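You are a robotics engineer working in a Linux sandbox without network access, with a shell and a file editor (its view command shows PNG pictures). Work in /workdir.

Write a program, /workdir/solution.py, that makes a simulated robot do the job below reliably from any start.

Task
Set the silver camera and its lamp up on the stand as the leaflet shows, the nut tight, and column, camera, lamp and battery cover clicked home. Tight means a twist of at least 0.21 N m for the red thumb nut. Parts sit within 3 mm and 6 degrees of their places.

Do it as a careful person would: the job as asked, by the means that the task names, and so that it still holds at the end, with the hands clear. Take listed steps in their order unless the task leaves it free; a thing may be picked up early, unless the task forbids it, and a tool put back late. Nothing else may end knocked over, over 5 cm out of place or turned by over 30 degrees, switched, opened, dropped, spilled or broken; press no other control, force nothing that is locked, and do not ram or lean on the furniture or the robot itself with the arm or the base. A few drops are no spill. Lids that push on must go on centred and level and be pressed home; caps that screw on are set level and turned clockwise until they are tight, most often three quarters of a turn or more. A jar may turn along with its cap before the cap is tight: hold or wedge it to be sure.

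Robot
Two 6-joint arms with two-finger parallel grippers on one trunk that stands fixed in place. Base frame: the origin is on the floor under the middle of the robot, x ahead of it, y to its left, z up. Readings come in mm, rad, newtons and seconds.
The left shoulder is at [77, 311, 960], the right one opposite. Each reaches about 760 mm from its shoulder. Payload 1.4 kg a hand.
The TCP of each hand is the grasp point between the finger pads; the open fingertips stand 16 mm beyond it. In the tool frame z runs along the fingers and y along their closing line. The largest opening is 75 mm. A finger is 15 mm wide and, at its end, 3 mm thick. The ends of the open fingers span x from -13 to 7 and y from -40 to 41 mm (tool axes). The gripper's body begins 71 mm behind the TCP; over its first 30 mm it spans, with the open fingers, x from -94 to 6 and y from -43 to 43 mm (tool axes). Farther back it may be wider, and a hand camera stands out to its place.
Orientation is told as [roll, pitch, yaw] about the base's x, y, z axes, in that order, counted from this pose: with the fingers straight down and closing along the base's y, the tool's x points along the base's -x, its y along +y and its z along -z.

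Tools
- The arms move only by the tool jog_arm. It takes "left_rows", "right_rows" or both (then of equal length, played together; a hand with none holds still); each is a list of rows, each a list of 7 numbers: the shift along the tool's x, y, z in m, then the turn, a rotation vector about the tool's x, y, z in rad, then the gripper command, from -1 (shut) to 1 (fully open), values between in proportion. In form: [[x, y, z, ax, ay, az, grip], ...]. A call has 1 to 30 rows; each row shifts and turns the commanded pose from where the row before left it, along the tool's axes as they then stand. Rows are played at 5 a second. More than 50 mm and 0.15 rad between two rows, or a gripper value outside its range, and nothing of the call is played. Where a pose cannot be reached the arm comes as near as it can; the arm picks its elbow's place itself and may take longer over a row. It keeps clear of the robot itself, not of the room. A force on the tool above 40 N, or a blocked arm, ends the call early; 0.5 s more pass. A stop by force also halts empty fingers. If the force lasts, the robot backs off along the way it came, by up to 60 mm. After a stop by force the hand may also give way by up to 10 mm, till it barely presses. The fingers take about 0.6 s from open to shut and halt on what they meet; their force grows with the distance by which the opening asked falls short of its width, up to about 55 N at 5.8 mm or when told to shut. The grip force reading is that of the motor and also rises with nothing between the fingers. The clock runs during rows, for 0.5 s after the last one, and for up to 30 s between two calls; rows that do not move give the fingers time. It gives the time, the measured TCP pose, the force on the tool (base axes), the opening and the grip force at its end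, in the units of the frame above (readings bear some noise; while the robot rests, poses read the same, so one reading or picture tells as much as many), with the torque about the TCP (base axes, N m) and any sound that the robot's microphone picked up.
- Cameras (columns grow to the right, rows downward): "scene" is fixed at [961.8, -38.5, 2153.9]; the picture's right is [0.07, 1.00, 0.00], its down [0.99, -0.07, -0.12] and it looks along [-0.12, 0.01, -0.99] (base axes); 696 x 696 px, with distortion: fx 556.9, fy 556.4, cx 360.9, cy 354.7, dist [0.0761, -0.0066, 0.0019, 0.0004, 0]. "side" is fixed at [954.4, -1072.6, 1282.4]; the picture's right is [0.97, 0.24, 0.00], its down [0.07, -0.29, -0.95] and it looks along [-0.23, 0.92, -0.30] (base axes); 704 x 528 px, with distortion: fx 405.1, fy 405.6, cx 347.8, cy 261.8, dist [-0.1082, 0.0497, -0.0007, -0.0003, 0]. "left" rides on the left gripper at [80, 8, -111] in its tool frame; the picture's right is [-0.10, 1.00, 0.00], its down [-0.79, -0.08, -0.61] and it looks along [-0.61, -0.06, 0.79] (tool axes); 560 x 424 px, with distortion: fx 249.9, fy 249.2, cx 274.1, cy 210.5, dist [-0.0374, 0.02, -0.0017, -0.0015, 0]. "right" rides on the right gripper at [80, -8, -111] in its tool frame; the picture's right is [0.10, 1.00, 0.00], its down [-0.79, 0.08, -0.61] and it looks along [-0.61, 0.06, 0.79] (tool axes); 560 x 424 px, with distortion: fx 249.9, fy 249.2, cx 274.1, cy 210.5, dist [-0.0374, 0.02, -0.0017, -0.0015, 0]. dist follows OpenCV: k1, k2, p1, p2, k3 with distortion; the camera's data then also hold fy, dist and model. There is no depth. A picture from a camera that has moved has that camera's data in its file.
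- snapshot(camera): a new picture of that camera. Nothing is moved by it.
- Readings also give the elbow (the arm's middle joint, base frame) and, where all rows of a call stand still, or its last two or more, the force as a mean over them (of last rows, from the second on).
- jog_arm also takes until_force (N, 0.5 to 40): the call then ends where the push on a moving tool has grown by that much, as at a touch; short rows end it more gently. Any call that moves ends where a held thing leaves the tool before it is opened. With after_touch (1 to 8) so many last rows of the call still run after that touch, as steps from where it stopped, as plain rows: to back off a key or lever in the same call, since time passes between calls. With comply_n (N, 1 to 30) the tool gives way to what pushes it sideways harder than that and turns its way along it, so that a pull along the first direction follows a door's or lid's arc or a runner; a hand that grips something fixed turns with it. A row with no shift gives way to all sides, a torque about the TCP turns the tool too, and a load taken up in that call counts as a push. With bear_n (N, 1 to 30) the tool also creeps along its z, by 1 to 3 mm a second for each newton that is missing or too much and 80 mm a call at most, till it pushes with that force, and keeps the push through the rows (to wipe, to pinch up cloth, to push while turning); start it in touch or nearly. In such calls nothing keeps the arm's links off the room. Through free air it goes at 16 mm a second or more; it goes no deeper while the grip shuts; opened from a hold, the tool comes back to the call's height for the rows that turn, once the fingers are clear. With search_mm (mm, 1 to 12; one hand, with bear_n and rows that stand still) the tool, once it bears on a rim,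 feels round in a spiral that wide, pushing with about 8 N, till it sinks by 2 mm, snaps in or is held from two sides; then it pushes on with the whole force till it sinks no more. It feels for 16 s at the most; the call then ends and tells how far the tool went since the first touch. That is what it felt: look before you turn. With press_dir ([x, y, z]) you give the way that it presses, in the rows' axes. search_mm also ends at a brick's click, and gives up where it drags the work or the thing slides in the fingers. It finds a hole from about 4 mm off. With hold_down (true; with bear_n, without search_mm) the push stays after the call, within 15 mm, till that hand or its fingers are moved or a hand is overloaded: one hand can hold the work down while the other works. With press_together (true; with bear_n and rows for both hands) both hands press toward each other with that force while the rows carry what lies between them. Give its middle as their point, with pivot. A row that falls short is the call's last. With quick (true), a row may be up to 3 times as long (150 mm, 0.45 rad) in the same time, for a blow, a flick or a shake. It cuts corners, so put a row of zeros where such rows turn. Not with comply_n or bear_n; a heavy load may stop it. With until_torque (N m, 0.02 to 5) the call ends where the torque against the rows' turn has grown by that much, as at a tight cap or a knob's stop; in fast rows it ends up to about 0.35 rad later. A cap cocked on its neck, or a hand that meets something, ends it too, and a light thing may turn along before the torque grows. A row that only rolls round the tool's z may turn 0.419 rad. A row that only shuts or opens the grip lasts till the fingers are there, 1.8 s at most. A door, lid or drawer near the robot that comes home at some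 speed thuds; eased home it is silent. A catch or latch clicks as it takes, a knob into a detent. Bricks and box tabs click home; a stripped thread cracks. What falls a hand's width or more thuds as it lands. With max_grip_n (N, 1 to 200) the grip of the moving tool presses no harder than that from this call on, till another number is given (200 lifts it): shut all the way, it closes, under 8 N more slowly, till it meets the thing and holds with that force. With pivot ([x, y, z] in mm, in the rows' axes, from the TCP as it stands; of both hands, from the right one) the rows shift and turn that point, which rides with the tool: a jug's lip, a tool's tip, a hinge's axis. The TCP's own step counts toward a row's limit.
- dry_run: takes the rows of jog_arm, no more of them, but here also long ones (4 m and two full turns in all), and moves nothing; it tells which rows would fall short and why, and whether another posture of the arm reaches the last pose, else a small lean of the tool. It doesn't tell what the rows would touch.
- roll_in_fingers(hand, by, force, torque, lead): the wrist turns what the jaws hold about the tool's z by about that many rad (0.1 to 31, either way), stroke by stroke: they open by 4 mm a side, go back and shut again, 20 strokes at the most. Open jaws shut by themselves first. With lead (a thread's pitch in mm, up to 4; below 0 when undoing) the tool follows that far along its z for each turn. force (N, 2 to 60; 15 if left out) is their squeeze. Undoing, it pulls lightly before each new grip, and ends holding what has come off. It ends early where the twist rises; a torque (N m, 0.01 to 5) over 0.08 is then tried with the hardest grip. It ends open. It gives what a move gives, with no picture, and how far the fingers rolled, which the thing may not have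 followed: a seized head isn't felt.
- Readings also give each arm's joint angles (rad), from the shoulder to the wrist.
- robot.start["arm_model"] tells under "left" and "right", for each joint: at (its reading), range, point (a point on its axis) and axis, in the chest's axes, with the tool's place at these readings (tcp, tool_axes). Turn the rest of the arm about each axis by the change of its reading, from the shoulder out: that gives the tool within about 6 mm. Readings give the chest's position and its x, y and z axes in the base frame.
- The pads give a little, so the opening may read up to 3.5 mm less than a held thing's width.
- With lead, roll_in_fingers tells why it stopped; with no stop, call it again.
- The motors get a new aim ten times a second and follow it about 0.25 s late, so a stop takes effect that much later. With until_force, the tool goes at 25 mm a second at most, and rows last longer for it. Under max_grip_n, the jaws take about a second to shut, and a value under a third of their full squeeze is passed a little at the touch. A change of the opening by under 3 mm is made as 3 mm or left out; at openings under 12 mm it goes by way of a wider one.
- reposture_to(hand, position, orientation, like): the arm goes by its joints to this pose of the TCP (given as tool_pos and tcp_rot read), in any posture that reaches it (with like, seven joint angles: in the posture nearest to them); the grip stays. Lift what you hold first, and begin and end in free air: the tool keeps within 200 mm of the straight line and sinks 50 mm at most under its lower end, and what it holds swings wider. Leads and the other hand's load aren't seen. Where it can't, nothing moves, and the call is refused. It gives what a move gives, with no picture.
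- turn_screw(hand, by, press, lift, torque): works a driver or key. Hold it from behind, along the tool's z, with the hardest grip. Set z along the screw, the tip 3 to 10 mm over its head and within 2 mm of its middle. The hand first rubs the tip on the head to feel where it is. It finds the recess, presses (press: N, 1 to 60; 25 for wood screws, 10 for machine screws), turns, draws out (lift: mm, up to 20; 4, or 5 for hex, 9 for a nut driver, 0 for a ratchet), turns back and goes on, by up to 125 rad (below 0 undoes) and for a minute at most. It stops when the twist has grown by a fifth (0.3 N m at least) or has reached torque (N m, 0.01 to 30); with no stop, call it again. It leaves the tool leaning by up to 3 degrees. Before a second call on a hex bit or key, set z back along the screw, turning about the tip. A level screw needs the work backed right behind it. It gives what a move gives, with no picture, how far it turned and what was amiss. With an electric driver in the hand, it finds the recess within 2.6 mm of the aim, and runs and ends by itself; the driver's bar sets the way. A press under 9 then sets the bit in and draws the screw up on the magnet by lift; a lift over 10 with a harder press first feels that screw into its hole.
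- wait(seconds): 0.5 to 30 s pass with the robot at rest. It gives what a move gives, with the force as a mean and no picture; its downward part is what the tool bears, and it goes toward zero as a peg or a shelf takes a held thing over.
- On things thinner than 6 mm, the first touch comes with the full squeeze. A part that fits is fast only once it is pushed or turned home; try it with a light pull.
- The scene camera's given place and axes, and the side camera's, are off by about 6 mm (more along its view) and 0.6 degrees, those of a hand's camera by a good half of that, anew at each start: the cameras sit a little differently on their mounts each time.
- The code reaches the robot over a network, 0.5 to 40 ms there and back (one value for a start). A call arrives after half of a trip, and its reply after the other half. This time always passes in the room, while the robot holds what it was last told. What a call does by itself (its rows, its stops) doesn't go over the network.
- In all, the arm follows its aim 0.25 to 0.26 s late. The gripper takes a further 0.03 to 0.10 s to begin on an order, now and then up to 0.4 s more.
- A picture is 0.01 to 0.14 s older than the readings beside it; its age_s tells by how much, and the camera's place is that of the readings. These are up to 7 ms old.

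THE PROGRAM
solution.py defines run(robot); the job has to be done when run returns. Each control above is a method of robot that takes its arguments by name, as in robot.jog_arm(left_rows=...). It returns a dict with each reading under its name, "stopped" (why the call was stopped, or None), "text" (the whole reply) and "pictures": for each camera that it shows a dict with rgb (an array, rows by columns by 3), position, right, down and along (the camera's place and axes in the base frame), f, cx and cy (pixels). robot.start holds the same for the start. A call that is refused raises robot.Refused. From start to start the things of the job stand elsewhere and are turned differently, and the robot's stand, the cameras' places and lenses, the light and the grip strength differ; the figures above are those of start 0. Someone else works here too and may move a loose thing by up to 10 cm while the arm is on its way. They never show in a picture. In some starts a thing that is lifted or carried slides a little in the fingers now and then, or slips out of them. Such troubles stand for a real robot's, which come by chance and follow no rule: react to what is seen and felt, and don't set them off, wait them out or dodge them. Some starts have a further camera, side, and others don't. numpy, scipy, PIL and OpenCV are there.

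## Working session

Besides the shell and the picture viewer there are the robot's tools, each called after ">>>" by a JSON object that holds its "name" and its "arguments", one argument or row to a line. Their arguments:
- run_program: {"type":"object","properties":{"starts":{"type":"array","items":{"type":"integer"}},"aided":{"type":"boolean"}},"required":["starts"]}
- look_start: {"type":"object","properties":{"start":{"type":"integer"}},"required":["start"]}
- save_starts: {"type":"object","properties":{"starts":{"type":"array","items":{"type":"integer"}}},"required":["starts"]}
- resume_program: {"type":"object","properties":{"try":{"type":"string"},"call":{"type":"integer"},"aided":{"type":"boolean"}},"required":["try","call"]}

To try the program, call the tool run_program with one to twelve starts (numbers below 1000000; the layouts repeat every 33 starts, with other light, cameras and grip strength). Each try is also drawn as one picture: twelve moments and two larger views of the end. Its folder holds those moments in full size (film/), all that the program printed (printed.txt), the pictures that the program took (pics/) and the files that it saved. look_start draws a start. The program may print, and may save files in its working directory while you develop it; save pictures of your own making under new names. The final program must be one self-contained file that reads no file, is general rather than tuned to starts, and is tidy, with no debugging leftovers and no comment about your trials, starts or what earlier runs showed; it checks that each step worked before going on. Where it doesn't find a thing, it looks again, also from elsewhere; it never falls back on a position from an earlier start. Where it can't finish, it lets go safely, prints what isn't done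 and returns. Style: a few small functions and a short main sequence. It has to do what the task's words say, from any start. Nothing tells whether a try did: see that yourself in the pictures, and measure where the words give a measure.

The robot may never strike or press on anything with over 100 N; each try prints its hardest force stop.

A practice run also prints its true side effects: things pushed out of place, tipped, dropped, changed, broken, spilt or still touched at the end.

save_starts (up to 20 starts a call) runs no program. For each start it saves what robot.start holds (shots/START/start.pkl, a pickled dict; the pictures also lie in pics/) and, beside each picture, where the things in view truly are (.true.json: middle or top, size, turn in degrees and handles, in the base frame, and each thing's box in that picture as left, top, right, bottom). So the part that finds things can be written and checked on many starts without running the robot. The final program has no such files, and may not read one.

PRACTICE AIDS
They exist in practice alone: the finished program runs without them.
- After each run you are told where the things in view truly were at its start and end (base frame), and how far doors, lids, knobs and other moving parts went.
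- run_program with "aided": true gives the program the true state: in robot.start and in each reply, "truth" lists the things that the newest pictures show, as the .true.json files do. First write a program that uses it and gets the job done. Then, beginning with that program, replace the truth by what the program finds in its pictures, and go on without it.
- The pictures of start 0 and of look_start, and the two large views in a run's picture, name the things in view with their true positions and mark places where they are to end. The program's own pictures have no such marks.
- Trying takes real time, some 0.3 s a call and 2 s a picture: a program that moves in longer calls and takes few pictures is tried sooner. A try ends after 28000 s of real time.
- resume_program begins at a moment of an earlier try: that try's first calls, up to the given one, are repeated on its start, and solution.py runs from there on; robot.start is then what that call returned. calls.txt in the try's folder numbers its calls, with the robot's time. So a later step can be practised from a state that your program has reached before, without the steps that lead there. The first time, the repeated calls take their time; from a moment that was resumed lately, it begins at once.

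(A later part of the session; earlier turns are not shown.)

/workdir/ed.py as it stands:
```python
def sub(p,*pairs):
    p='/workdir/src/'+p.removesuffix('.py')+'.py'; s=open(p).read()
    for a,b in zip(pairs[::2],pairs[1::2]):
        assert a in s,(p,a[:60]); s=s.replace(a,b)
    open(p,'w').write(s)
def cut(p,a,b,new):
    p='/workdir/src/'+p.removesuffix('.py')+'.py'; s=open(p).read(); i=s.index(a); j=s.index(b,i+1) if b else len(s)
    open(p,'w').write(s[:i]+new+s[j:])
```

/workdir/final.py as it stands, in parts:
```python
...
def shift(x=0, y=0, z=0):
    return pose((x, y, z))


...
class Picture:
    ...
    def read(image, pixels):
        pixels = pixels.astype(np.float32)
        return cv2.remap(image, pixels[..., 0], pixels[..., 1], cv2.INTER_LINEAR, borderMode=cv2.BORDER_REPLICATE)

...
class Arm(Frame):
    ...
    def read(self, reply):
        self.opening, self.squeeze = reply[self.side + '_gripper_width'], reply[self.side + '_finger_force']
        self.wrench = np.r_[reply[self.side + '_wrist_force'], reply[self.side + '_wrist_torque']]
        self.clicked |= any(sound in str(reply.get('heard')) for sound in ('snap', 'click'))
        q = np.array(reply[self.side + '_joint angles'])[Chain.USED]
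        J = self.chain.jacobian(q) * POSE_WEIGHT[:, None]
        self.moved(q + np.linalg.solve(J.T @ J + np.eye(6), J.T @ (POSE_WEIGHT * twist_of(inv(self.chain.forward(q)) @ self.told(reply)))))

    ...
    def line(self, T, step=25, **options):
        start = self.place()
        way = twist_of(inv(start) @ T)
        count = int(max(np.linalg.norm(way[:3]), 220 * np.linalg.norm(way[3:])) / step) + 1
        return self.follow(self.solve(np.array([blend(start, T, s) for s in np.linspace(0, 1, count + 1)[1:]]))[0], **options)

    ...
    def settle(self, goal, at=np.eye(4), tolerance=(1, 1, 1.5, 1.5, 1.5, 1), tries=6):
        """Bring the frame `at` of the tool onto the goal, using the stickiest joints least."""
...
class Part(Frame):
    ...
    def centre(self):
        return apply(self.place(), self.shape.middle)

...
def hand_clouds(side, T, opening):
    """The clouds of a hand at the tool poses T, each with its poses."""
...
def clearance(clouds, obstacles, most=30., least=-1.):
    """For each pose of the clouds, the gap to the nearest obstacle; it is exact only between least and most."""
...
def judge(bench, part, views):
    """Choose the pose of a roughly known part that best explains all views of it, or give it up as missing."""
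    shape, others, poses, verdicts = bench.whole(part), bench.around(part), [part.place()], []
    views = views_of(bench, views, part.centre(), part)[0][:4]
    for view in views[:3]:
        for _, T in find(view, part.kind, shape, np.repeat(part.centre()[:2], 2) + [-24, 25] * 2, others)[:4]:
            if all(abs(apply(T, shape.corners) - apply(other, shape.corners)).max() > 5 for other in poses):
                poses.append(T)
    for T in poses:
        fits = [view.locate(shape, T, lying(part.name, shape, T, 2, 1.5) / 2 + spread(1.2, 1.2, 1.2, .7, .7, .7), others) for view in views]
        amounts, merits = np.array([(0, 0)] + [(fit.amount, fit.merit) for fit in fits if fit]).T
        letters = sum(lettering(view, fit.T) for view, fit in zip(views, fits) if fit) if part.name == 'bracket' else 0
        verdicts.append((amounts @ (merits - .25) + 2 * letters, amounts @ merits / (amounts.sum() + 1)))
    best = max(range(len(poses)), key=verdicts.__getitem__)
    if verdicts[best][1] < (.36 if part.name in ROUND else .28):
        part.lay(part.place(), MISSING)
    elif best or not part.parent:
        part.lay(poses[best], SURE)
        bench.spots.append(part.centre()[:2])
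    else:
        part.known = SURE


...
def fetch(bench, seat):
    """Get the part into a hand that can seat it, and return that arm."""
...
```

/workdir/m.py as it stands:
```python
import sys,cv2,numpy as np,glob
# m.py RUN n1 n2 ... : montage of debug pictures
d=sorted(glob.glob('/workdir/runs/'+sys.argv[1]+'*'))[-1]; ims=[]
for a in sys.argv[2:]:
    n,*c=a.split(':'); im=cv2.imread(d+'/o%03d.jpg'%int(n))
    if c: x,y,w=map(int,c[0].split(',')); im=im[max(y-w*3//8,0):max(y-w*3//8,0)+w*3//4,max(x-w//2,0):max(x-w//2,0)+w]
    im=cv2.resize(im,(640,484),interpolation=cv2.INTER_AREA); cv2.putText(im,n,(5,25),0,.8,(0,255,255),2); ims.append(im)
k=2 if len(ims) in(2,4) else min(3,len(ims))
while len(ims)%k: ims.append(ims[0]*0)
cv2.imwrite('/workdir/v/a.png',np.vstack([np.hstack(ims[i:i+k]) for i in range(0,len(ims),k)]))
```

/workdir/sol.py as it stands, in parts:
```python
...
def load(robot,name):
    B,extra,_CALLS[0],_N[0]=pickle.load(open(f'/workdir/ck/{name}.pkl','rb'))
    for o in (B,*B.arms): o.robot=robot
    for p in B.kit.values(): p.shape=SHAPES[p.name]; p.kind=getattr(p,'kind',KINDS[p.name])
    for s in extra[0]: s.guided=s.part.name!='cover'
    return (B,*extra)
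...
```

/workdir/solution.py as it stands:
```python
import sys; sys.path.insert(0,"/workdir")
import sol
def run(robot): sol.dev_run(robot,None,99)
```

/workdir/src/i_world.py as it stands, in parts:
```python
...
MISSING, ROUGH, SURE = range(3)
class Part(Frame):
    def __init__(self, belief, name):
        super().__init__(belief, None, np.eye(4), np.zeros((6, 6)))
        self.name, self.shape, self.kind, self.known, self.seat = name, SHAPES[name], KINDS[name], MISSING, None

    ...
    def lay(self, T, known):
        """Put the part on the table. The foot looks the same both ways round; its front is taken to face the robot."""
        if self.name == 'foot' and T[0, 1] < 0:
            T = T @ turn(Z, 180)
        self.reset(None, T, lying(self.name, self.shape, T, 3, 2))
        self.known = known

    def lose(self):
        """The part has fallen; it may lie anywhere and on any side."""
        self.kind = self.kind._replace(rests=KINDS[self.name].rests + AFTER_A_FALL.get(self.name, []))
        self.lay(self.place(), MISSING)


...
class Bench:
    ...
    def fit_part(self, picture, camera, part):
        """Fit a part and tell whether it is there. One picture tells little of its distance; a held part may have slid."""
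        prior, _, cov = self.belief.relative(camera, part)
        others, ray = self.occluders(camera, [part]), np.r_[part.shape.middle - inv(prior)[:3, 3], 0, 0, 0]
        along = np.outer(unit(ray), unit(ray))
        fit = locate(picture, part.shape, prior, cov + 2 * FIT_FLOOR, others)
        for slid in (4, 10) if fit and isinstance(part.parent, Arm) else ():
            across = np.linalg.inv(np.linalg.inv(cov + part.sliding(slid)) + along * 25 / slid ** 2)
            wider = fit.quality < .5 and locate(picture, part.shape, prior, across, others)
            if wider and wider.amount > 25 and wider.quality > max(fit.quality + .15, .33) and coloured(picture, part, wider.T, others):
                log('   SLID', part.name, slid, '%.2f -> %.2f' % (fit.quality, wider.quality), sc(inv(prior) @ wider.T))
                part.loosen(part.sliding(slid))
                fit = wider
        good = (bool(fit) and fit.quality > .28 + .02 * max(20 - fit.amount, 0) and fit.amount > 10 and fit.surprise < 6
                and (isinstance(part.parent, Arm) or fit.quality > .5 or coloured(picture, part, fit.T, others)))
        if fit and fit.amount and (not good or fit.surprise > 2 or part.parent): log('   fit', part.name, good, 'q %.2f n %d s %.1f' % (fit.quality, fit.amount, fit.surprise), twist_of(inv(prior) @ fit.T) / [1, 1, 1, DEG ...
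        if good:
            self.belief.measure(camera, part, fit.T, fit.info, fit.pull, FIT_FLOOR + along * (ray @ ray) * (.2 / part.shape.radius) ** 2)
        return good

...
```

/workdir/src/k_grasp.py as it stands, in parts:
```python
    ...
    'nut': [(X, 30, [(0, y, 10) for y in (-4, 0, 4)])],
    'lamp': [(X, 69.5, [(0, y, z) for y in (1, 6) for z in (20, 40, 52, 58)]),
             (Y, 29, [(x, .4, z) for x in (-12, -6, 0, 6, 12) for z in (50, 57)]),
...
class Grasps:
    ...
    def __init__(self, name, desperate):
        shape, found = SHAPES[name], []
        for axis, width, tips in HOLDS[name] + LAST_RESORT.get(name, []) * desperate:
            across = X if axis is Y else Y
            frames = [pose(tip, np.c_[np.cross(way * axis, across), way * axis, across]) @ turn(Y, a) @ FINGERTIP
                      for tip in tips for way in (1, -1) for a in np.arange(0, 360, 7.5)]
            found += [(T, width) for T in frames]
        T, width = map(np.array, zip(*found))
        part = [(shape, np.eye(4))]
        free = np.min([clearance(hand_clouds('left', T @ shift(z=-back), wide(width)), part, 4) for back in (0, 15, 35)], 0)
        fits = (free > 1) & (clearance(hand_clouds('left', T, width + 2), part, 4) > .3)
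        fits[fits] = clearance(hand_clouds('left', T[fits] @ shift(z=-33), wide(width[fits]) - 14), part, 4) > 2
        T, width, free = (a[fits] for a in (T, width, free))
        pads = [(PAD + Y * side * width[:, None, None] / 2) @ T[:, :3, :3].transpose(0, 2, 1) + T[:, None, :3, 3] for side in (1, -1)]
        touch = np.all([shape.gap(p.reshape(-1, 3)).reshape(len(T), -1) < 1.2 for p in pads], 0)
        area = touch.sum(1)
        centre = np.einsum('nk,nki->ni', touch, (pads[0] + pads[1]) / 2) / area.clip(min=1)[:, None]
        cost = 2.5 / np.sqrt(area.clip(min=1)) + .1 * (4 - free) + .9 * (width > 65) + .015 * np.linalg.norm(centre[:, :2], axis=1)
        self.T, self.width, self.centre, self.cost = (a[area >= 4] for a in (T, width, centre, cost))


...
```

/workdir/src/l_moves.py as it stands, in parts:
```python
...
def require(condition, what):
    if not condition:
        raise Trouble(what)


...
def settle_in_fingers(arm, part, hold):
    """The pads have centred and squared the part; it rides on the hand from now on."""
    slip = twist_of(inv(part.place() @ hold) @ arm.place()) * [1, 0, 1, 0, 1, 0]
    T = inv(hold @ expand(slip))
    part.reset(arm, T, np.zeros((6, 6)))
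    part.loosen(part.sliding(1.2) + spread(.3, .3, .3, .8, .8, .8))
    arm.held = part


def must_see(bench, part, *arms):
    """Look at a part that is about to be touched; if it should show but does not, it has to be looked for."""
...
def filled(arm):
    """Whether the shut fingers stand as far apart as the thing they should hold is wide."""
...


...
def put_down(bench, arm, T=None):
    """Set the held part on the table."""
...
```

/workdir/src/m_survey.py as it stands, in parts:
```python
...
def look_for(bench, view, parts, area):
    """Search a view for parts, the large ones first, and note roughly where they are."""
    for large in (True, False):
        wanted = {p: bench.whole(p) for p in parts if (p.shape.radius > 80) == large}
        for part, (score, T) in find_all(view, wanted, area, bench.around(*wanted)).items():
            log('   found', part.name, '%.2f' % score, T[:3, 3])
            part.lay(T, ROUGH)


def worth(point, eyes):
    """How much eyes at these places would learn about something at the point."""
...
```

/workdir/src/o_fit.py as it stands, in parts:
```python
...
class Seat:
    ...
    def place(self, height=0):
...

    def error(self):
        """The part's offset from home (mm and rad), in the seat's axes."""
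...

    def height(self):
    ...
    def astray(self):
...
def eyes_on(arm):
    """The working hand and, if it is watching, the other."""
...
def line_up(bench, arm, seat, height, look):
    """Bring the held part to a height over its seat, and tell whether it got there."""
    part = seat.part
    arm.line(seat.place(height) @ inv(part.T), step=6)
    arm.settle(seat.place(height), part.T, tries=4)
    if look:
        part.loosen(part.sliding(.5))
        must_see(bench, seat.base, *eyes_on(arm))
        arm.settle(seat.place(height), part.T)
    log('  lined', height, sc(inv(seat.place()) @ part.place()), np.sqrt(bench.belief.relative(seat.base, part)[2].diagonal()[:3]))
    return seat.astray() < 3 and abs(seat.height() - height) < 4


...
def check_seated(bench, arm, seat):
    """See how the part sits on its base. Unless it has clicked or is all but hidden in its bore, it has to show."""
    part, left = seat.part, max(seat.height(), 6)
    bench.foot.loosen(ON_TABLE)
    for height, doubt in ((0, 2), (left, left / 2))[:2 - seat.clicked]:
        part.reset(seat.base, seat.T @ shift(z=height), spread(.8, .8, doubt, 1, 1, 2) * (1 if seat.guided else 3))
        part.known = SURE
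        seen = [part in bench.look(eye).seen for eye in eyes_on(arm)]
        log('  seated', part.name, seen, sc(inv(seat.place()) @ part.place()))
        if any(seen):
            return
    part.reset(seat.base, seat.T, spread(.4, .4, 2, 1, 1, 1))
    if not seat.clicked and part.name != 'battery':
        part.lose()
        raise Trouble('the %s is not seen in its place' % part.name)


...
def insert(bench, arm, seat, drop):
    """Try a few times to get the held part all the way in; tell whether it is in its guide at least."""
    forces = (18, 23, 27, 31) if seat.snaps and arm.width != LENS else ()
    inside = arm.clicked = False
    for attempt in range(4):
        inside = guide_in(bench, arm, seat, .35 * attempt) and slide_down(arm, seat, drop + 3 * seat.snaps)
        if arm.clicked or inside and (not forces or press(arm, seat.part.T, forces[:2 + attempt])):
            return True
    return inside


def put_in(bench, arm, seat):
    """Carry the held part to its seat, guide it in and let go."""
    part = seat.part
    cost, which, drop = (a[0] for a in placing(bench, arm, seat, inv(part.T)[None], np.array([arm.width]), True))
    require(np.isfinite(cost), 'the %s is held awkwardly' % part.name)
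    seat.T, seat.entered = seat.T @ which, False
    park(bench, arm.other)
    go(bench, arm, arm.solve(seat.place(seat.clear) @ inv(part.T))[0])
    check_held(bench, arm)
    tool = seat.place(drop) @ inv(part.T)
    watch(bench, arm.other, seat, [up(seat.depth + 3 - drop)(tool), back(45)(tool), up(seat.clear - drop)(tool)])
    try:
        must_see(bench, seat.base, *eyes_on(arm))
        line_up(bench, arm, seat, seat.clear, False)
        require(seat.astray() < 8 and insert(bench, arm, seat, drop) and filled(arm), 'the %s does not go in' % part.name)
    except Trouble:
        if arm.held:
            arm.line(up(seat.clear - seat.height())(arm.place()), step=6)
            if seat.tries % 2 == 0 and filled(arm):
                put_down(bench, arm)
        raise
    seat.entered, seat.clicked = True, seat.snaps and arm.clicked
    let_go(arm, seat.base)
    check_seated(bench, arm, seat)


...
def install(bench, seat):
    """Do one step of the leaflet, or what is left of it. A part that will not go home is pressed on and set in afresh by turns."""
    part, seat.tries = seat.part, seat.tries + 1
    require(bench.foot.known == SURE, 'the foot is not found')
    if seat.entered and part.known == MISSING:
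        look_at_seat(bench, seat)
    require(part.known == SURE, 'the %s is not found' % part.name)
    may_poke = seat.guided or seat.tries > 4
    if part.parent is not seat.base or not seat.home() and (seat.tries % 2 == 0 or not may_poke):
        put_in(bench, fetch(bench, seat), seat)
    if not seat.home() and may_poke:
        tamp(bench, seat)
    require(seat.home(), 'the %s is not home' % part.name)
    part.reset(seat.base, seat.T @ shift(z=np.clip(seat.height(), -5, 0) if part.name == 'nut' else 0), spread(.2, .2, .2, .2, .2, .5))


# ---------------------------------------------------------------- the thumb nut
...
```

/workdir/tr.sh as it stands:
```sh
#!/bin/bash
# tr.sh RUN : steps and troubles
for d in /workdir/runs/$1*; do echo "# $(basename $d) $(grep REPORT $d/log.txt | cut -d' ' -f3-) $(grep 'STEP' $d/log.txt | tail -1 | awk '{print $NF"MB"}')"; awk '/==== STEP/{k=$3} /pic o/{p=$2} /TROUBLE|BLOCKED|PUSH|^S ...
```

```bash
cd /workdir && python - <<'E'
from ed import *
sub('i_world.py','''            wider = fit.quality < .5 and locate''','''            wider = fit.quality < .6 - slid / 40 and locate''',
'''        self.known = known

    def lose(self):
        """The part has fallen; it may lie anywhere and on any side."""
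        self.kind = self.kind._replace(rests=KINDS[self.name].rests + AFTER_A_FALL.get(self.name, []))
        self.lay(self.place(), MISSING)
''','''        self.known = known
        if known == MISSING and self.handled:
            self.kind = self.kind._replace(rests=KINDS[self.name].rests + AFTER_A_FALL.get(self.name, []))
''','''self.name, self.shape, self.kind, self.known, self.seat = name, SHAPES[name], KINDS[name], MISSING, None''','''self.name, self.shape, self.kind = name, SHAPES[name], KINDS[name]
        self.known, self.handled, self.seat = MISSING, False, None''')
sub('l_moves.py','part.lose()','part.lay(part.place(), MISSING)','''    arm.held = part
''','''    arm.held, part.handled = part, True
''')
sub('o_fit.py','part.lose()','part.lay(part.place(), MISSING)',
'''        must_see(bench, seat.base, *eyes_on(arm))
        arm.settle(seat.place(height), part.T)
''','''        must_see(bench, seat.base, *eyes_on(arm))
        require(seat.astray() < 8 and abs(seat.error()[3:]).max() < 10 * DEG, 'the %s has slid in the fingers' % part.name)
        arm.settle(seat.place(height), part.T)
''',
'''            arm.line(up(seat.clear - seat.height())(arm.place()), step=6)
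            if seat.tries % 2 == 0 and filled(arm):
                put_down(bench, arm)
''','''            arm.line(up(max(seat.clear - seat.height(), 0))(arm.place()), step=6)
''',
'''        put_in(bench, fetch(bench, seat), seat)
''','''        try:
            put_in(bench, fetch(bench, seat), seat)
        except Trouble:
            if seat.tries % 2 == 0 and isinstance(part.parent, Arm) and filled(part.parent):
                put_down(bench, part.parent)
            raise
''')
s=open('sol.py').read().replace("p.kind=getattr(p,'kind',KINDS[p.name])","p.kind=getattr(p,'kind',KINDS[p.name]); p.handled=getattr(p,'handled',False)"); open('sol.py','w').write(s)
E
awk '/==== STEP 1/{p=1} /TROUBLE/{if(p)exit} p' runs/057_start70/log.txt | grep "lined\|lower\|feel\|slide\|SLID\|ROUTE\|watch" | sed 's/^ *//; s/-0\.0/0/g; s/\.0\([] ]\)/\1/g' | cut -c1-120 | head -42
```

```text
ROUTE bracket 2.34 left 36 [0 0 9] [-0.3 0 -1] right 9 [-28 -3 4.5] [0 1 0]
watch 69 seen 0.67 across 1.00 [-99.7 309.3 12.9]
lined 39 [-0.9 -0.3 39.9 0.2 -0.1 0] [1.3 0.8 1]
lined 24.927678472079776 [-0.8 -0.6 24 0 -0.1 0.1] [1.3 0.8 1]
lined 10 [-0.4 0 10 0.3 0 0.6] [1.1 0.7 0.2]
lower [0.2 -0.1 8.3 0.1 0.1 0.1] [-4.3 -5.4 2.4]
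lower [0.8 0.3 8 0.3 0.3 -0.4] [-5.2 -5.6 2.7]
feel 0 [0.1 0.7 8.7 0.4 0.5 -0.2] [2.5 4 1.4]
feel 1 [-0.3 0.1 8.7 0.4 0.5 -0.2] [4 3.5 1.1]
feel 2 [0.2 0.3 8.6 0.2 0.3 0.1] [4.3 5.7 2.1]
feel 3 [-0.1 -0.6 8.5 0.3 0.1 -0.2] [-4.2 -5.7 6.7]
feel 4 [0.1 -0.5 8.3 0.4 0.2 -0.2] [2.2 4.9 1.7]
feel 5 [-0.1 -0.3 8.2 0.4 0.1 -0.2] [1.4 4.3 1.9]
lined 10 [-0.3 0.7 10.9 0.1 0.2 0.3] [0.8 0.7 0.2]
lower [0.5 0.1 8.4 0 -0.1 0] [-4.2 -5.1 2.9]
lower [0.2 -0.2 8.4 0.6 0.8 -0.1] [-3.9 -5.8 2.9]
feel 0 [-0.4 -0.2 8.5 0.5 0.5 0.1] [4.1 3.8 1]
feel 1 [0.5 0.3 8.3 0.4 0.5 0] [-1.6 -2.2 4.5]
feel 2 [0 0.2 8.1 0.5 0.7 -0.1] [-3.2 -6.3 6.2]
feel 3 [0 -0.1 8.3 0.5 0.7 -0.1] [1 0 3.6]
feel 4 [0.5 0.5 8.5 0.5 0.6 -0.1] [0.9 -0.3 3.2]
feel 5 [0.3 0.2 8.6 0.5 0.7 -0.1] [3.3 1.4 1.9]
lined 10 [0.6 0.3 10.4 0.2 0.2 0] [1 0.8 0.5]
lower [0.3 0.1 8.1 0.4 0.3 0] [-3.5 -4.7 2.6]
lower [-0.7 -0.9 8.4 0.6 0.4 -0.1] [-2.2 -3.7 2.7]
feel 0 [-0.4 -0.3 8.3 0.6 0.4 0] [3.8 3.5 0.8]
feel 1 [0.2 0.3 8.3 0.1 0.4 -0.2] [3.7 5.6 -0.2]
feel 2 [-0.7 -0.2 8.4 0.3 0.6 0.1] [1.1 -0.4 4.9]
feel 3 [-0.6 -1.2 8.2 0.2 -0.2 0] [-2.6 -4.7 5.9]
feel 4 [0.4 -0.1 7.9 0.2 -0.1 0] [-4.3 -1.2 4.4]
feel 5 [0 -0.2 8.2 0.3 0.1 0] [-3.3 -6.6 6]
lined 10 [-0.9 0 11 0.3 -0.1 0.3] [1 0.7 0.4]
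lower [0.2 -1 8.5 0.2 0.1 0.2] [-3.9 -5.8 1.9]
lower [0.5 -0.5 8.3 0.3 0.3 0] [-3.6 -4.3 3.5]
feel 0 [-0.4 -1.4 8.5 0.3 0.4 0] [-1.6 -2.7 5]
feel 1 [-0.6 -0.7 8.3 0.3 0.4 0.1] [-5 -3.7 6.2]
feel 2 [0.2 -0.7 8.1 0.3 0.3 -0.3] [-3.9 -2.9 6.8]
feel 3 [1.3 0.4 8.3 0.5 0.6 -0.4] [2.2 2.5 4]
feel 4 [1 0 8.3 0.5 0.5 -0.4] [2.9 1 3.2]
feel 5 [0.9 -0.2 8.3 0.5 0.5 -0.4] [1.5 -1.5 3.5]
```

```bash
cd /workdir && sed -i 's/guide_in(bench, arm, seat, .35 \* attempt)/guide_in(bench, arm, seat, .55 * attempt)/' src/o_fit.py && awk '/==== STEP 4/{p=1} /==== STEP 5/{exit} p' runs/057_start75/log.txt | grep "ROUTE\|BLOCKED\|TROUBLE\|gripped\|at grip\|judge\|PUSH\|DOUBT\|SLID\|seated" | sed 's/^ *//; s/-0\.0/0/g; s/\.0\([] ]\)/\1/g' | cut -c1-150 | head -42; rm -f v/a.png; python m.py 057_start75 81 82 84 88
```

```text
ROUTE lamp 0.00
PUSH lamp [np.float64(-4.8), np.float64(-4.8), np.float64(-4.8), np.float64(-4.6), np.float64(-4.6), np.float64(-4.5)]
at grip 14 [0.7 0.7 0.2 0.2 0.2 0] [1.6 1.5 -0.2]
TROUBLE no way to bring the lamp to its place call 584
judge lamp 3 best 1 -128/0.10 -134/0.10 -138/0.10 [291.6 -192.7 793.1]
judge lamp 4 best 2 -99/0.11 -138/0.08 -181/0.05 [293.9 397 793.2]
judge lamp 4 best 0 346/0.60 173/0.45 138/0.41 [464.5 188.4 760]
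ROUTE lamp 1.56 right 69.5 [0 6 58] [0 0.8 -0.6]
BLOCKED [-9.7 3.3 -4.5 -1.3 -2.7 0.3] [2.5 6.1 4.1]
at grip 34 [-0.6 0.8 0 -0.3 0 0.1] [0.6 1.1 -0.3]
gripped lamp 73.1 52.3 [0.3 1.1 -0.1]
TROUBLE the fingers missed the lamp call 650
ROUTE lamp 1.76 right 69.5 [0 6 58] [0 0.8 -0.6]
BLOCKED [-6 2.8 -26 -0.7 -0.4 1.1] [-2.9 -5.1 0]
BLOCKED [-12.9 1 -4.2 -2.2 -3.5 1.6] [2.2 5.8 4.6]
DOUBT lamp
TROUBLE the lamp has moved call 686
DOUBT camera
judge lamp 2 best 0 237/0.55 115/0.39 -25/0.18 [484.8 193.2 760]
judge camera 4 best 1 388/0.69 242/0.55 89/0.36 [514.8 177.2 788.8]
ROUTE lamp 1.67 right 69.5 [0 6 58] [0 0.8 -0.6]
BLOCKED [-4.9 0.9 -24 0.1 -0.8 -0.2] [-3.1 -4.4 -0.1]
at grip 34 [-0.3 -0.5 0.1 0.1 -0.4 0.1] [-1.3 -1.5 -0.1]
gripped lamp 69.5 50.8 [-1.8 -3.5 -0.4]
seated lamp [True, True] [0.149 0.206 0.075 -0.121 026 -0.128]
```

View /workdir/v/a.png

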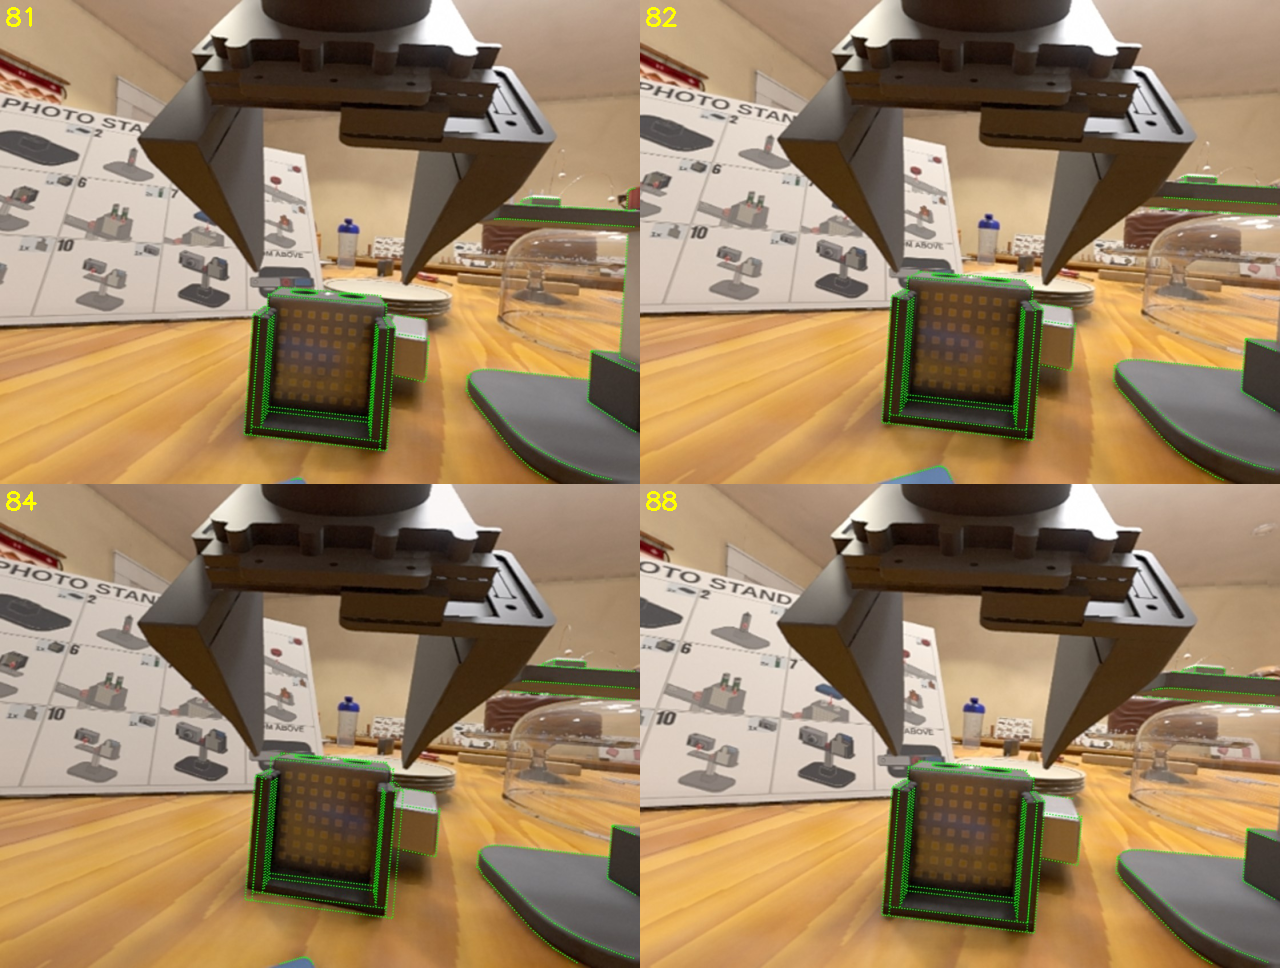

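```bash
cd /workdir && python - <<'E'
from ed import *
sub('k_grasp.py','''for z in (20, 40, 52, 58)]''','''for z in (20, 40, 52, 58, 62)]''',
'''        cost = 2.5 / np.sqrt(area.clip(min=1)) + .1 * (4 - free) + .9 * (width > 65) + .015 * np.linalg.norm(centre[:, :2], axis=1)
''','''        brushes = np.any([clearance(hand_clouds('left', T @ shift(x), width + 2), part, 4) < .3 for x in (-2.5, 2.5)], 0)
        cost = (2.5 / np.sqrt(area.clip(min=1)) + .1 * (4 - free) + .9 * (width > 65) + .8 * brushes
                + .015 * np.linalg.norm(centre[:, :2], axis=1))
''')
sub('m_survey.py','''            part.lay(T, ROUGH)


def worth''','''            if part.known == MISSING or score > .3:
                part.lay(T, ROUGH)


def worth''')
E
awk '/==== STEP 10/{p=1} p' runs/057_start77/log.txt | grep "ROUTE\|STOP\|TROUBLE\|press\|click\|seated\|slide" | sed 's/^ *//; s/-0\.0/0/g; s/\.0\([] ]\)/\1/g' | cut -c1-130 | head -24
```

```text
ROUTE camera 3.17 left 31 [-25 0 42] [0.6 0 -0.8] right 57.7 [0 2 28.8] [-0.3 1 0] left 31 [-25 0 42] [1 0 -0.3]
slide [1.2 -0.1 1.8 0.1 -0.2 -0.2] [0.6 1.3 1.5]
press 18 [-0.8 0.9 0.7] [-0.1 -0.5 1.8 -0.3 -0.2 -0.2]
press 23 [-2 -0.4 0] [-0.3 -1 1.8 -0.4 -0.4 -0.2]
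slide [0.2 -1 0.8 -0.2 1 0.5] [1.1 0.3 2.3]
press 18 [-0.4 0.6 1.3] [-1.2 -0.6 0.8 -0.2 0.8 0.5]
press 23 [-0.7 1.4 -0.2] [-1.5 -0.7 1 -0.2 0.6 0.4]
press 27 [-3.1 1.2 -0.8] [-2.9 -0.1 1 -0.3 0.7 0.5]
slide [0.7 -1.3 0.7 -0.6 0.4 0] [-5.3 1.2 1.6]
press 18 [-1.4 0.3 -0.3] [-1.2 -0.5 1.3 -0.8 0.5 0.3]
press 23 [-0.8 1.4 0] [-0.9 -0.9 1 -0.7 0.5 0.2]
press 27 [-0.8 0 -0.4] [-1.7 -0.5 1 -0.8 0.7 0.4]
STOP stopped in row 12 (left hand): the arm was blocked; the commanded pose is now the measured one []
slide [0.4 0.2 2 -0.3 -0.3 -0.2] [5.2 -1.2 0.3]
press 18 [-2.7 2 2.9] [0.2 -0.9 0.2 -0.8 -0.4 -0.2]
press 23 [-5.9 2.2 1.2] [0.9 -1 0.9 -1 -0.5 -0.1]
STOP stopped in row 11 (left hand): the arm was blocked; the commanded pose is now the measured one []
seated camera [True, True] [0.7 -1.2 1.4 0 -0.3 1.9]
press 18 [-2.7 -2.3 1.4] 
press 23 [-1.2 -1.3 2.6] 
seated camera [True] [-0.1 -0.5 0 -2.3 0.1 1.3]
```

>>> {"name": "run_program", "arguments": {
  "starts": [79,80,82,83,85,87]
}}

```text
start 79: the program ran to its end; ended at 1502 s after 886 calls; force stops 0; side effects: none; picture: runs/058_start79/film.png
truly, at the start (base frame, mm): photo stand foot middle [439.0, 112.0, 782.0], turned -92.0 degrees; camera bracket middle [288.0, 124.0, 780.0], turned 132.0 degrees; green battery middle [479.0, -40.0, 785.0], turned -46.0 degrees; green battery middle [258.0, -122.0, 785.0], turned -137.0 degrees; amber filter middle [318.0, -105.0, 807.0], turned -90.0 degrees; white diffuser middle [321.0, -195.0, 816.0], turned -90.0 degrees; square column middle [399.0, -90.0, 831.0], turned -90.0 degrees; red thumb nut middle [376.0, 291.0, 768.0], turned 148.0 degrees; silver camera middle [461.0, 286.0, 790.0], turned -69.0 degrees; black photo lamp middle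 [279.0, 283.0, 795.0], turned -86.0 degrees; blue battery cover middle [248.0, 408.0, 766.0], turned -144.0 degrees; blue washing bowl middle [440.0, -380.0, 801.0], turned 0.0 degrees; bracket rest middle [310.0, 75.0, 767.0], turned -79.0 degrees; camera parts holder middle [355.0, -150.0, 771.0], turned -90.0 degrees; side plate middle [660.0, 290.0, 789.0], turned -25.0 degrees; side plate middle [660.0, 290.0, 782.0], turned 2.0 degrees
truly, at the end (base frame, mm): photo stand foot middle [438.0, 112.0, 782.0], turned -92.0 degrees; camera bracket middle [438.0, 112.0, 891.0], turned -89.0 degrees; green battery middle [439.0, 38.0, 944.0], turned -100.0 degrees; green battery middle [439.0, 67.0, 944.0], turned -66.0 degrees; amber filter middle [419.0, 52.0, 938.0], turned -89.0 degrees; white diffuser middle [411.0, 52.0, 946.0], turned -89.0 degrees; square column middle [438.0, 112.0, 837.0], turned -91.0 degrees; red thumb nut middle [438.0, 112.0, 900.0], turned 54.0 degrees; silver camera middle [431.0, 180.0, 921.0], turned -91.0 degrees; black photo lamp middle [430.0, 52.0, 926.0], turned -89.0 degrees; blue battery cover middle [439.0, 52.0, 968.0], turned -89.0 degrees; blue washing bowl middle [440.0, -380.0, 801.0], turned 0.0 degrees; camera parts holder middle [354.0, -150.0, 771.0], turned -90.0 degrees; photo stand leaflet middle [505.0, 578.0, 893.0], turned -48.0 degrees; bracket rest middle [310.0, 75.0, 767.0], turned -79.0 degrees

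start 80: the program ran to its end; ended at 1730 s after 1002 calls; force stops 0; side effects: none; picture: runs/058_start80/film.png
truly, at the start (base frame, mm): photo stand foot middle [528.0, 28.0, 782.0], turned -90.0 degrees; camera bracket middle [389.0, 54.0, 782.0], turned -95.0 degrees; green battery middle [560.0, -204.0, 785.0], turned -129.0 degrees; green battery middle [372.0, -318.0, 785.0], turned -9.0 degrees; amber filter middle [405.0, -130.0, 807.0], turned -90.0 degrees; white diffuser middle [408.0, -220.0, 816.0], turned -90.0 degrees; square column middle [486.0, -115.0, 831.0], turned -90.0 degrees; red thumb nut middle [453.0, 209.0, 768.0], turned 111.0 degrees; silver camera middle [547.0, 198.0, 782.0], turned -176.0 degrees; black photo lamp middle [442.0, 290.0, 795.0], turned -90.0 degrees; blue battery cover middle [358.0, 252.0, 766.0], turned -142.0 degrees; camera parts holder middle [441.0, -175.0, 771.0], turned -90.0 degrees; bracket rest middle [389.0, 54.0, 767.0], turned -95.0 degrees; photo stand leaflet middle [604.0, 534.0, 893.0], turned -48.0 degrees; blue washing bowl middle [540.0, -430.0, 801.0], turned 0.0 degrees
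truly, at the end (base frame, mm): photo stand foot middle [528.0, 28.0, 782.0], turned -90.0 degrees; camera bracket middle [528.0, 28.0, 891.0], turned -89.0 degrees; green battery middle [528.0, -17.0, 944.0], turned -119.0 degrees; amber filter middle [509.0, -32.0, 938.0], turned -89.0 degrees; white diffuser middle [500.0, -32.0, 946.0], turned -89.0 degrees; square column middle [528.0, 28.0, 837.0], turned -91.0 degrees; red thumb nut middle [528.0, 28.0, 900.0], turned 36.0 degrees; silver camera middle [520.0, 96.0, 921.0], turned -89.0 degrees; black photo lamp middle [520.0, -32.0, 926.0], turned -89.0 degrees; blue battery cover middle [529.0, -32.0, 968.0], turned 90.0 degrees; camera parts holder middle [441.0, -175.0, 771.0], turned -90.0 degrees; blue washing bowl middle [540.0, -430.0, 801.0], turned 0.0 degrees; bracket rest middle [389.0, 54.0, 767.0], turned -95.0 degrees; photo stand leaflet middle [604.0, 534.0, 893.0], turned -48.0 degrees
Trouble: the battery is not seen where it was.
Trouble: the battery is not seen where it was.

start 82: the program ran to its end; ended at 1869 s after 1021 calls; force stops 0; side effects: none; picture: runs/058_start82/film.png
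truly, at the start (base frame, mm): photo stand foot middle [437.0, 20.0, 782.0], turned -85.0 degrees; camera bracket middle [276.0, -1.0, 782.0], turned -87.0 degrees; green battery middle [357.0, -127.0, 785.0], turned -30.0 degrees; green battery middle [320.0, -130.0, 785.0], turned -104.0 degrees; amber filter middle [269.0, -215.0, 807.0], turned -90.0 degrees; white diffuser middle [271.0, -305.0, 816.0], turned -90.0 degrees; square column middle [350.0, -200.0, 831.0], turned -90.0 degrees; red thumb nut middle [365.0, 145.0, 768.0], turned -91.0 degrees; silver camera middle [463.0, 193.0, 790.0], turned -85.0 degrees; black photo lamp middle [395.0, 235.0, 795.0], turned -93.0 degrees; blue battery cover middle [281.0, 199.0, 766.0], turned -115.0 degrees; bracket rest middle [279.0, 17.0, 767.0], turned -93.0 degrees; camera parts holder middle [305.0, -260.0, 771.0], turned -90.0 degrees; glass cake dome middle [670.0, -130.0, 862.0], turned 0.0 degrees; side plate middle [660.0, 190.0, 789.0], turned -25.0 degrees; side plate middle [660.0, 190.0, 782.0], turned 2.0 degrees
truly, at the end (base frame, mm): photo stand foot middle [437.0, 21.0, 782.0], turned -85.0 degrees; camera bracket middle [437.0, 21.0, 891.0], turned -85.0 degrees; green battery middle [443.0, -54.0, 944.0], turned 83.0 degrees; amber filter middle [422.0, -41.0, 938.0], turned -85.0 degrees; white diffuser middle [414.0, -42.0, 946.0], turned 95.0 degrees; square column middle [437.0, 21.0, 837.0], turned -85.0 degrees; red thumb nut middle [437.0, 21.0, 900.0], turned 118.0 degrees; silver camera middle [424.0, 88.0, 921.0], turned -86.0 degrees; black photo lamp middle [433.0, -40.0, 926.0], turned -85.0 degrees; blue battery cover middle [442.0, -39.0, 968.0], turned 94.0 degrees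; camera parts holder middle [305.0, -260.0, 771.0], turned -90.0 degrees; photo stand leaflet middle [505.0, 478.0, 893.0], turned -48.0 degrees; blue washing bowl middle [440.0, -480.0, 801.0], turned 0.0 degrees; bracket rest middle [279.0, 17.0, 767.0], turned -93.0 degrees
Trouble: the battery is held awkwardly.

start 83: the program ran to its end; ended at 1509 s after 912 calls; force stops 0; side effects: none; picture: runs/058_start83/film.png
truly, at the start (base frame, mm): photo stand foot middle [502.0, 100.0, 782.0], turned -94.0 degrees; camera bracket middle [381.0, 107.0, 782.0], turned -91.0 degrees; green battery middle [338.0, -127.0, 785.0], turned 168.0 degrees; green battery middle [572.0, -132.0, 785.0], turned 111.0 degrees; amber filter middle [410.0, -97.0, 807.0], turned -79.0 degrees; white diffuser middle [430.0, -185.0, 816.0], turned -79.0 degrees; square column middle [486.0, -67.0, 831.0], turned -79.0 degrees; red thumb nut middle [401.0, 247.0, 768.0], turned -73.0 degrees; silver camera middle [545.0, 278.0, 782.0], turned 56.0 degrees; black photo lamp middle [379.0, 332.0, 795.0], turned -107.0 degrees; blue battery cover middle [349.0, 434.0, 766.0], turned -63.0 degrees; bracket rest middle [381.0, 107.0, 767.0], turned -91.0 degrees; blue washing bowl middle [540.0, -380.0, 801.0], turned 0.0 degrees; camera parts holder middle [454.0, -135.0, 771.0], turned -79.0 degrees
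truly, at the end (base frame, mm): photo stand foot middle [502.0, 100.0, 782.0], turned -94.0 degrees; camera bracket middle [502.0, 100.0, 891.0], turned -92.0 degrees; green battery middle [500.0, 55.0, 944.0], turned -104.0 degrees; green battery middle [499.0, 25.0, 944.0], turned 179.0 degrees; amber filter middle [480.0, 41.0, 938.0], turned -92.0 degrees; white diffuser middle [472.0, 41.0, 946.0], turned -92.0 degrees; square column middle [502.0, 100.0, 837.0], turned -94.0 degrees; red thumb nut middle [502.0, 100.0, 900.0], turned -165.0 degrees; silver camera middle [497.0, 169.0, 921.0], turned -93.0 degrees; black photo lamp middle [491.0, 41.0, 926.0], turned -92.0 degrees; blue battery cover middle [500.0, 40.0, 968.0], turned -92.0 degrees; blue washing bowl middle [540.0, -380.0, 801.0], turned 0.0 degrees; camera parts holder middle [454.0, -135.0, 771.0], turned -79.0 degrees; bracket rest middle [381.0, 107.0, 767.0], turned -91.0 degrees; photo stand leaflet middle [606.0, 583.0, 893.0], turned -49.0 degrees

start 85: the program ran to its end; ended at 1767 s after 1034 calls; force stops 0; side effects: none; picture: runs/058_start85/film.png
truly, at the start (base frame, mm): photo stand foot middle [505.0, 39.0, 782.0], turned -92.0 degrees; camera bracket middle [391.0, 60.0, 782.0], turned -90.0 degrees; green battery middle [546.0, -256.0, 785.0], turned 45.0 degrees; green battery middle [348.0, -78.0, 785.0], turned 75.0 degrees; amber filter middle [405.0, -130.0, 807.0], turned -90.0 degrees; white diffuser middle [408.0, -220.0, 816.0], turned -90.0 degrees; square column middle [486.0, -115.0, 831.0], turned -90.0 degrees; red thumb nut middle [339.0, 304.0, 768.0], turned 109.0 degrees; silver camera middle [519.0, 232.0, 782.0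], turned 76.0 degrees; black photo lamp middle [420.0, 228.0, 784.0], turned 167.0 degrees; blue battery cover middle [338.0, 192.0, 766.0], turned 103.0 degrees; bracket rest middle [391.0, 60.0, 767.0], turned -90.0 degrees; blue washing bowl middle [540.0, -430.0, 801.0], turned 0.0 degrees; camera parts holder middle [441.0, -175.0, 771.0], turned -90.0 degrees
truly, at the end (base frame, mm): photo stand foot middle [504.0, 39.0, 782.0], turned -92.0 degrees; camera bracket middle [504.0, 39.0, 891.0], turned -90.0 degrees; green battery middle [504.0, -35.0, 944.0], turned 55.0 degrees; green battery middle [504.0, -6.0, 944.0], turned 145.0 degrees; amber filter middle [484.0, -20.0, 938.0], turned -91.0 degrees; white diffuser middle [477.0, -20.0, 946.0], turned -91.0 degrees; square column middle [504.0, 39.0, 837.0], turned -92.0 degrees; red thumb nut middle [504.0, 39.0, 900.0], turned 35.0 degrees; silver camera middle [498.0, 108.0, 921.0], turned -92.0 degrees; black photo lamp middle [495.0, -20.0, 926.0], turned -91.0 degrees; blue battery cover middle [504.0, -21.0, 968.0], turned 89.0 degrees; camera parts holder middle [441.0, -175.0, 771.0], turned -90.0 degrees; blue washing bowl middle [540.0, -430.0, 801.0], turned 0.0 degrees; photo stand leaflet middle [605.0, 528.0, 893.0], turned -48.0 degrees; bracket rest middle [391.0, 60.0, 767.0], turned -90.0 degrees
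Trouble: the bracket is not seen where it was.
Trouble: no room to put the bracket down.
Trouble: the fingers missed the lamp.
Trouble: the lamp is not seen where it was.

start 87: the program ran to its end; ended at 1727 s after 1012 calls; force stops 0; side effects: none; picture: runs/058_start87/film.png
truly, at the start (base frame, mm): photo stand foot middle [529.0, 49.0, 782.0], turned -89.0 degrees; camera bracket middle [365.0, 34.0, 782.0], turned -115.0 degrees; green battery middle [329.0, -147.0, 785.0], turned -133.0 degrees; green battery middle [546.0, -104.0, 785.0], turned -101.0 degrees; amber filter middle [404.0, -146.0, 807.0], turned -95.0 degrees; white diffuser middle [400.0, -236.0, 816.0], turned -95.0 degrees; square column middle [487.0, -138.0, 831.0], turned -95.0 degrees; red thumb nut middle [339.0, 190.0, 768.0], turned -161.0 degrees; silver camera middle [559.0, 186.0, 782.0], turned -172.0 degrees; black photo lamp middle [410.0, 218.0, 784.0], turned -93.0 degrees; blue battery cover middle [360.0, 310.0, 766.0], turned -114.0 degrees; bracket rest middle [363.0, 44.0, 767.0], turned -89.0 degrees; blue washing bowl middle [540.0, -430.0, 801.0], turned 0.0 degrees; camera parts holder middle [437.0, -194.0, 771.0], turned -95.0 degrees
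truly, at the end (base frame, mm): photo stand foot middle [529.0, 50.0, 782.0], turned -89.0 degrees; camera bracket middle [529.0, 50.0, 891.0], turned -87.0 degrees; green battery middle [531.0, 5.0, 944.0], turned 161.0 degrees; green battery middle [532.0, -25.0, 944.0], turned -146.0 degrees; amber filter middle [512.0, -11.0, 938.0], turned -88.0 degrees; white diffuser middle [504.0, -12.0, 946.0], turned -88.0 degrees; square column middle [529.0, 50.0, 837.0], turned -89.0 degrees; red thumb nut middle [529.0, 50.0, 900.0], turned 144.0 degrees; silver camera middle [518.0, 117.0, 921.0], turned -87.0 degrees; black photo lamp middle [523.0, -11.0, 926.0], turned -87.0 degrees; blue battery cover middle [532.0, -10.0, 968.0], turned -87.0 degrees; camera parts holder middle [437.0, -194.0, 771.0], turned -95.0 degrees; blue washing bowl middle [540.0, -430.0, 801.0], turned 0.0 degrees; bracket rest middle [363.0, 44.0, 767.0], turned -89.0 degrees; photo stand leaflet middle [605.0, 528.0, 893.0], turned -48.0 degrees
```

```bash
cd /workdir && N=10 ./tr.sh 058 | grep -v "STOP None" | cut -c1-100
```

```text
# 058_start79 off [-8.  0.] bracket(1,4) calls 42 pics 8 645MB
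  s5 o071 BLOCKED [5.4 3.8 1.2 -0.2 0.6 0.2] [2.5 1.1 0.3]
  s10 o139 END call 886 00:26:47
# 058_start80 off [ -7. -17.] battery(10,0) calls 41 pics 9 583MB
  s5 o076 battery is not seen where it was call 564
  s6 o090 battery is not seen where it was call 621
  s10 o159 END call 1002 00:28:07
# 058_start82 off [15.  4.] battery2:M calls 87 pics 18 697MB
  s5 o087 battery is held awkwardly call 629
  s10 o166 END call 1021 00:30:37
# 058_start83 off [ 2. 14.] calls 42 pics 9 578MB
  s10 o139 END call 912 00:25:50
# 058_start85 off [3. 8.] calls 31 pics 7 656MB
  s1 o019 bracket is not seen where it was call 95
  s1 o025 no room to put the bracket down call 122
  s4 o070 fingers missed the lamp call 557
  s4 o072 lamp is not seen where it was call 562
  s10 o160 END call 1034 00:29:01
# 058_start87 off [-9. -9.] battery:M battery2(6,0) calls 38 pics 8 748MB
  s10 o159 END call 1012 00:28:28
```

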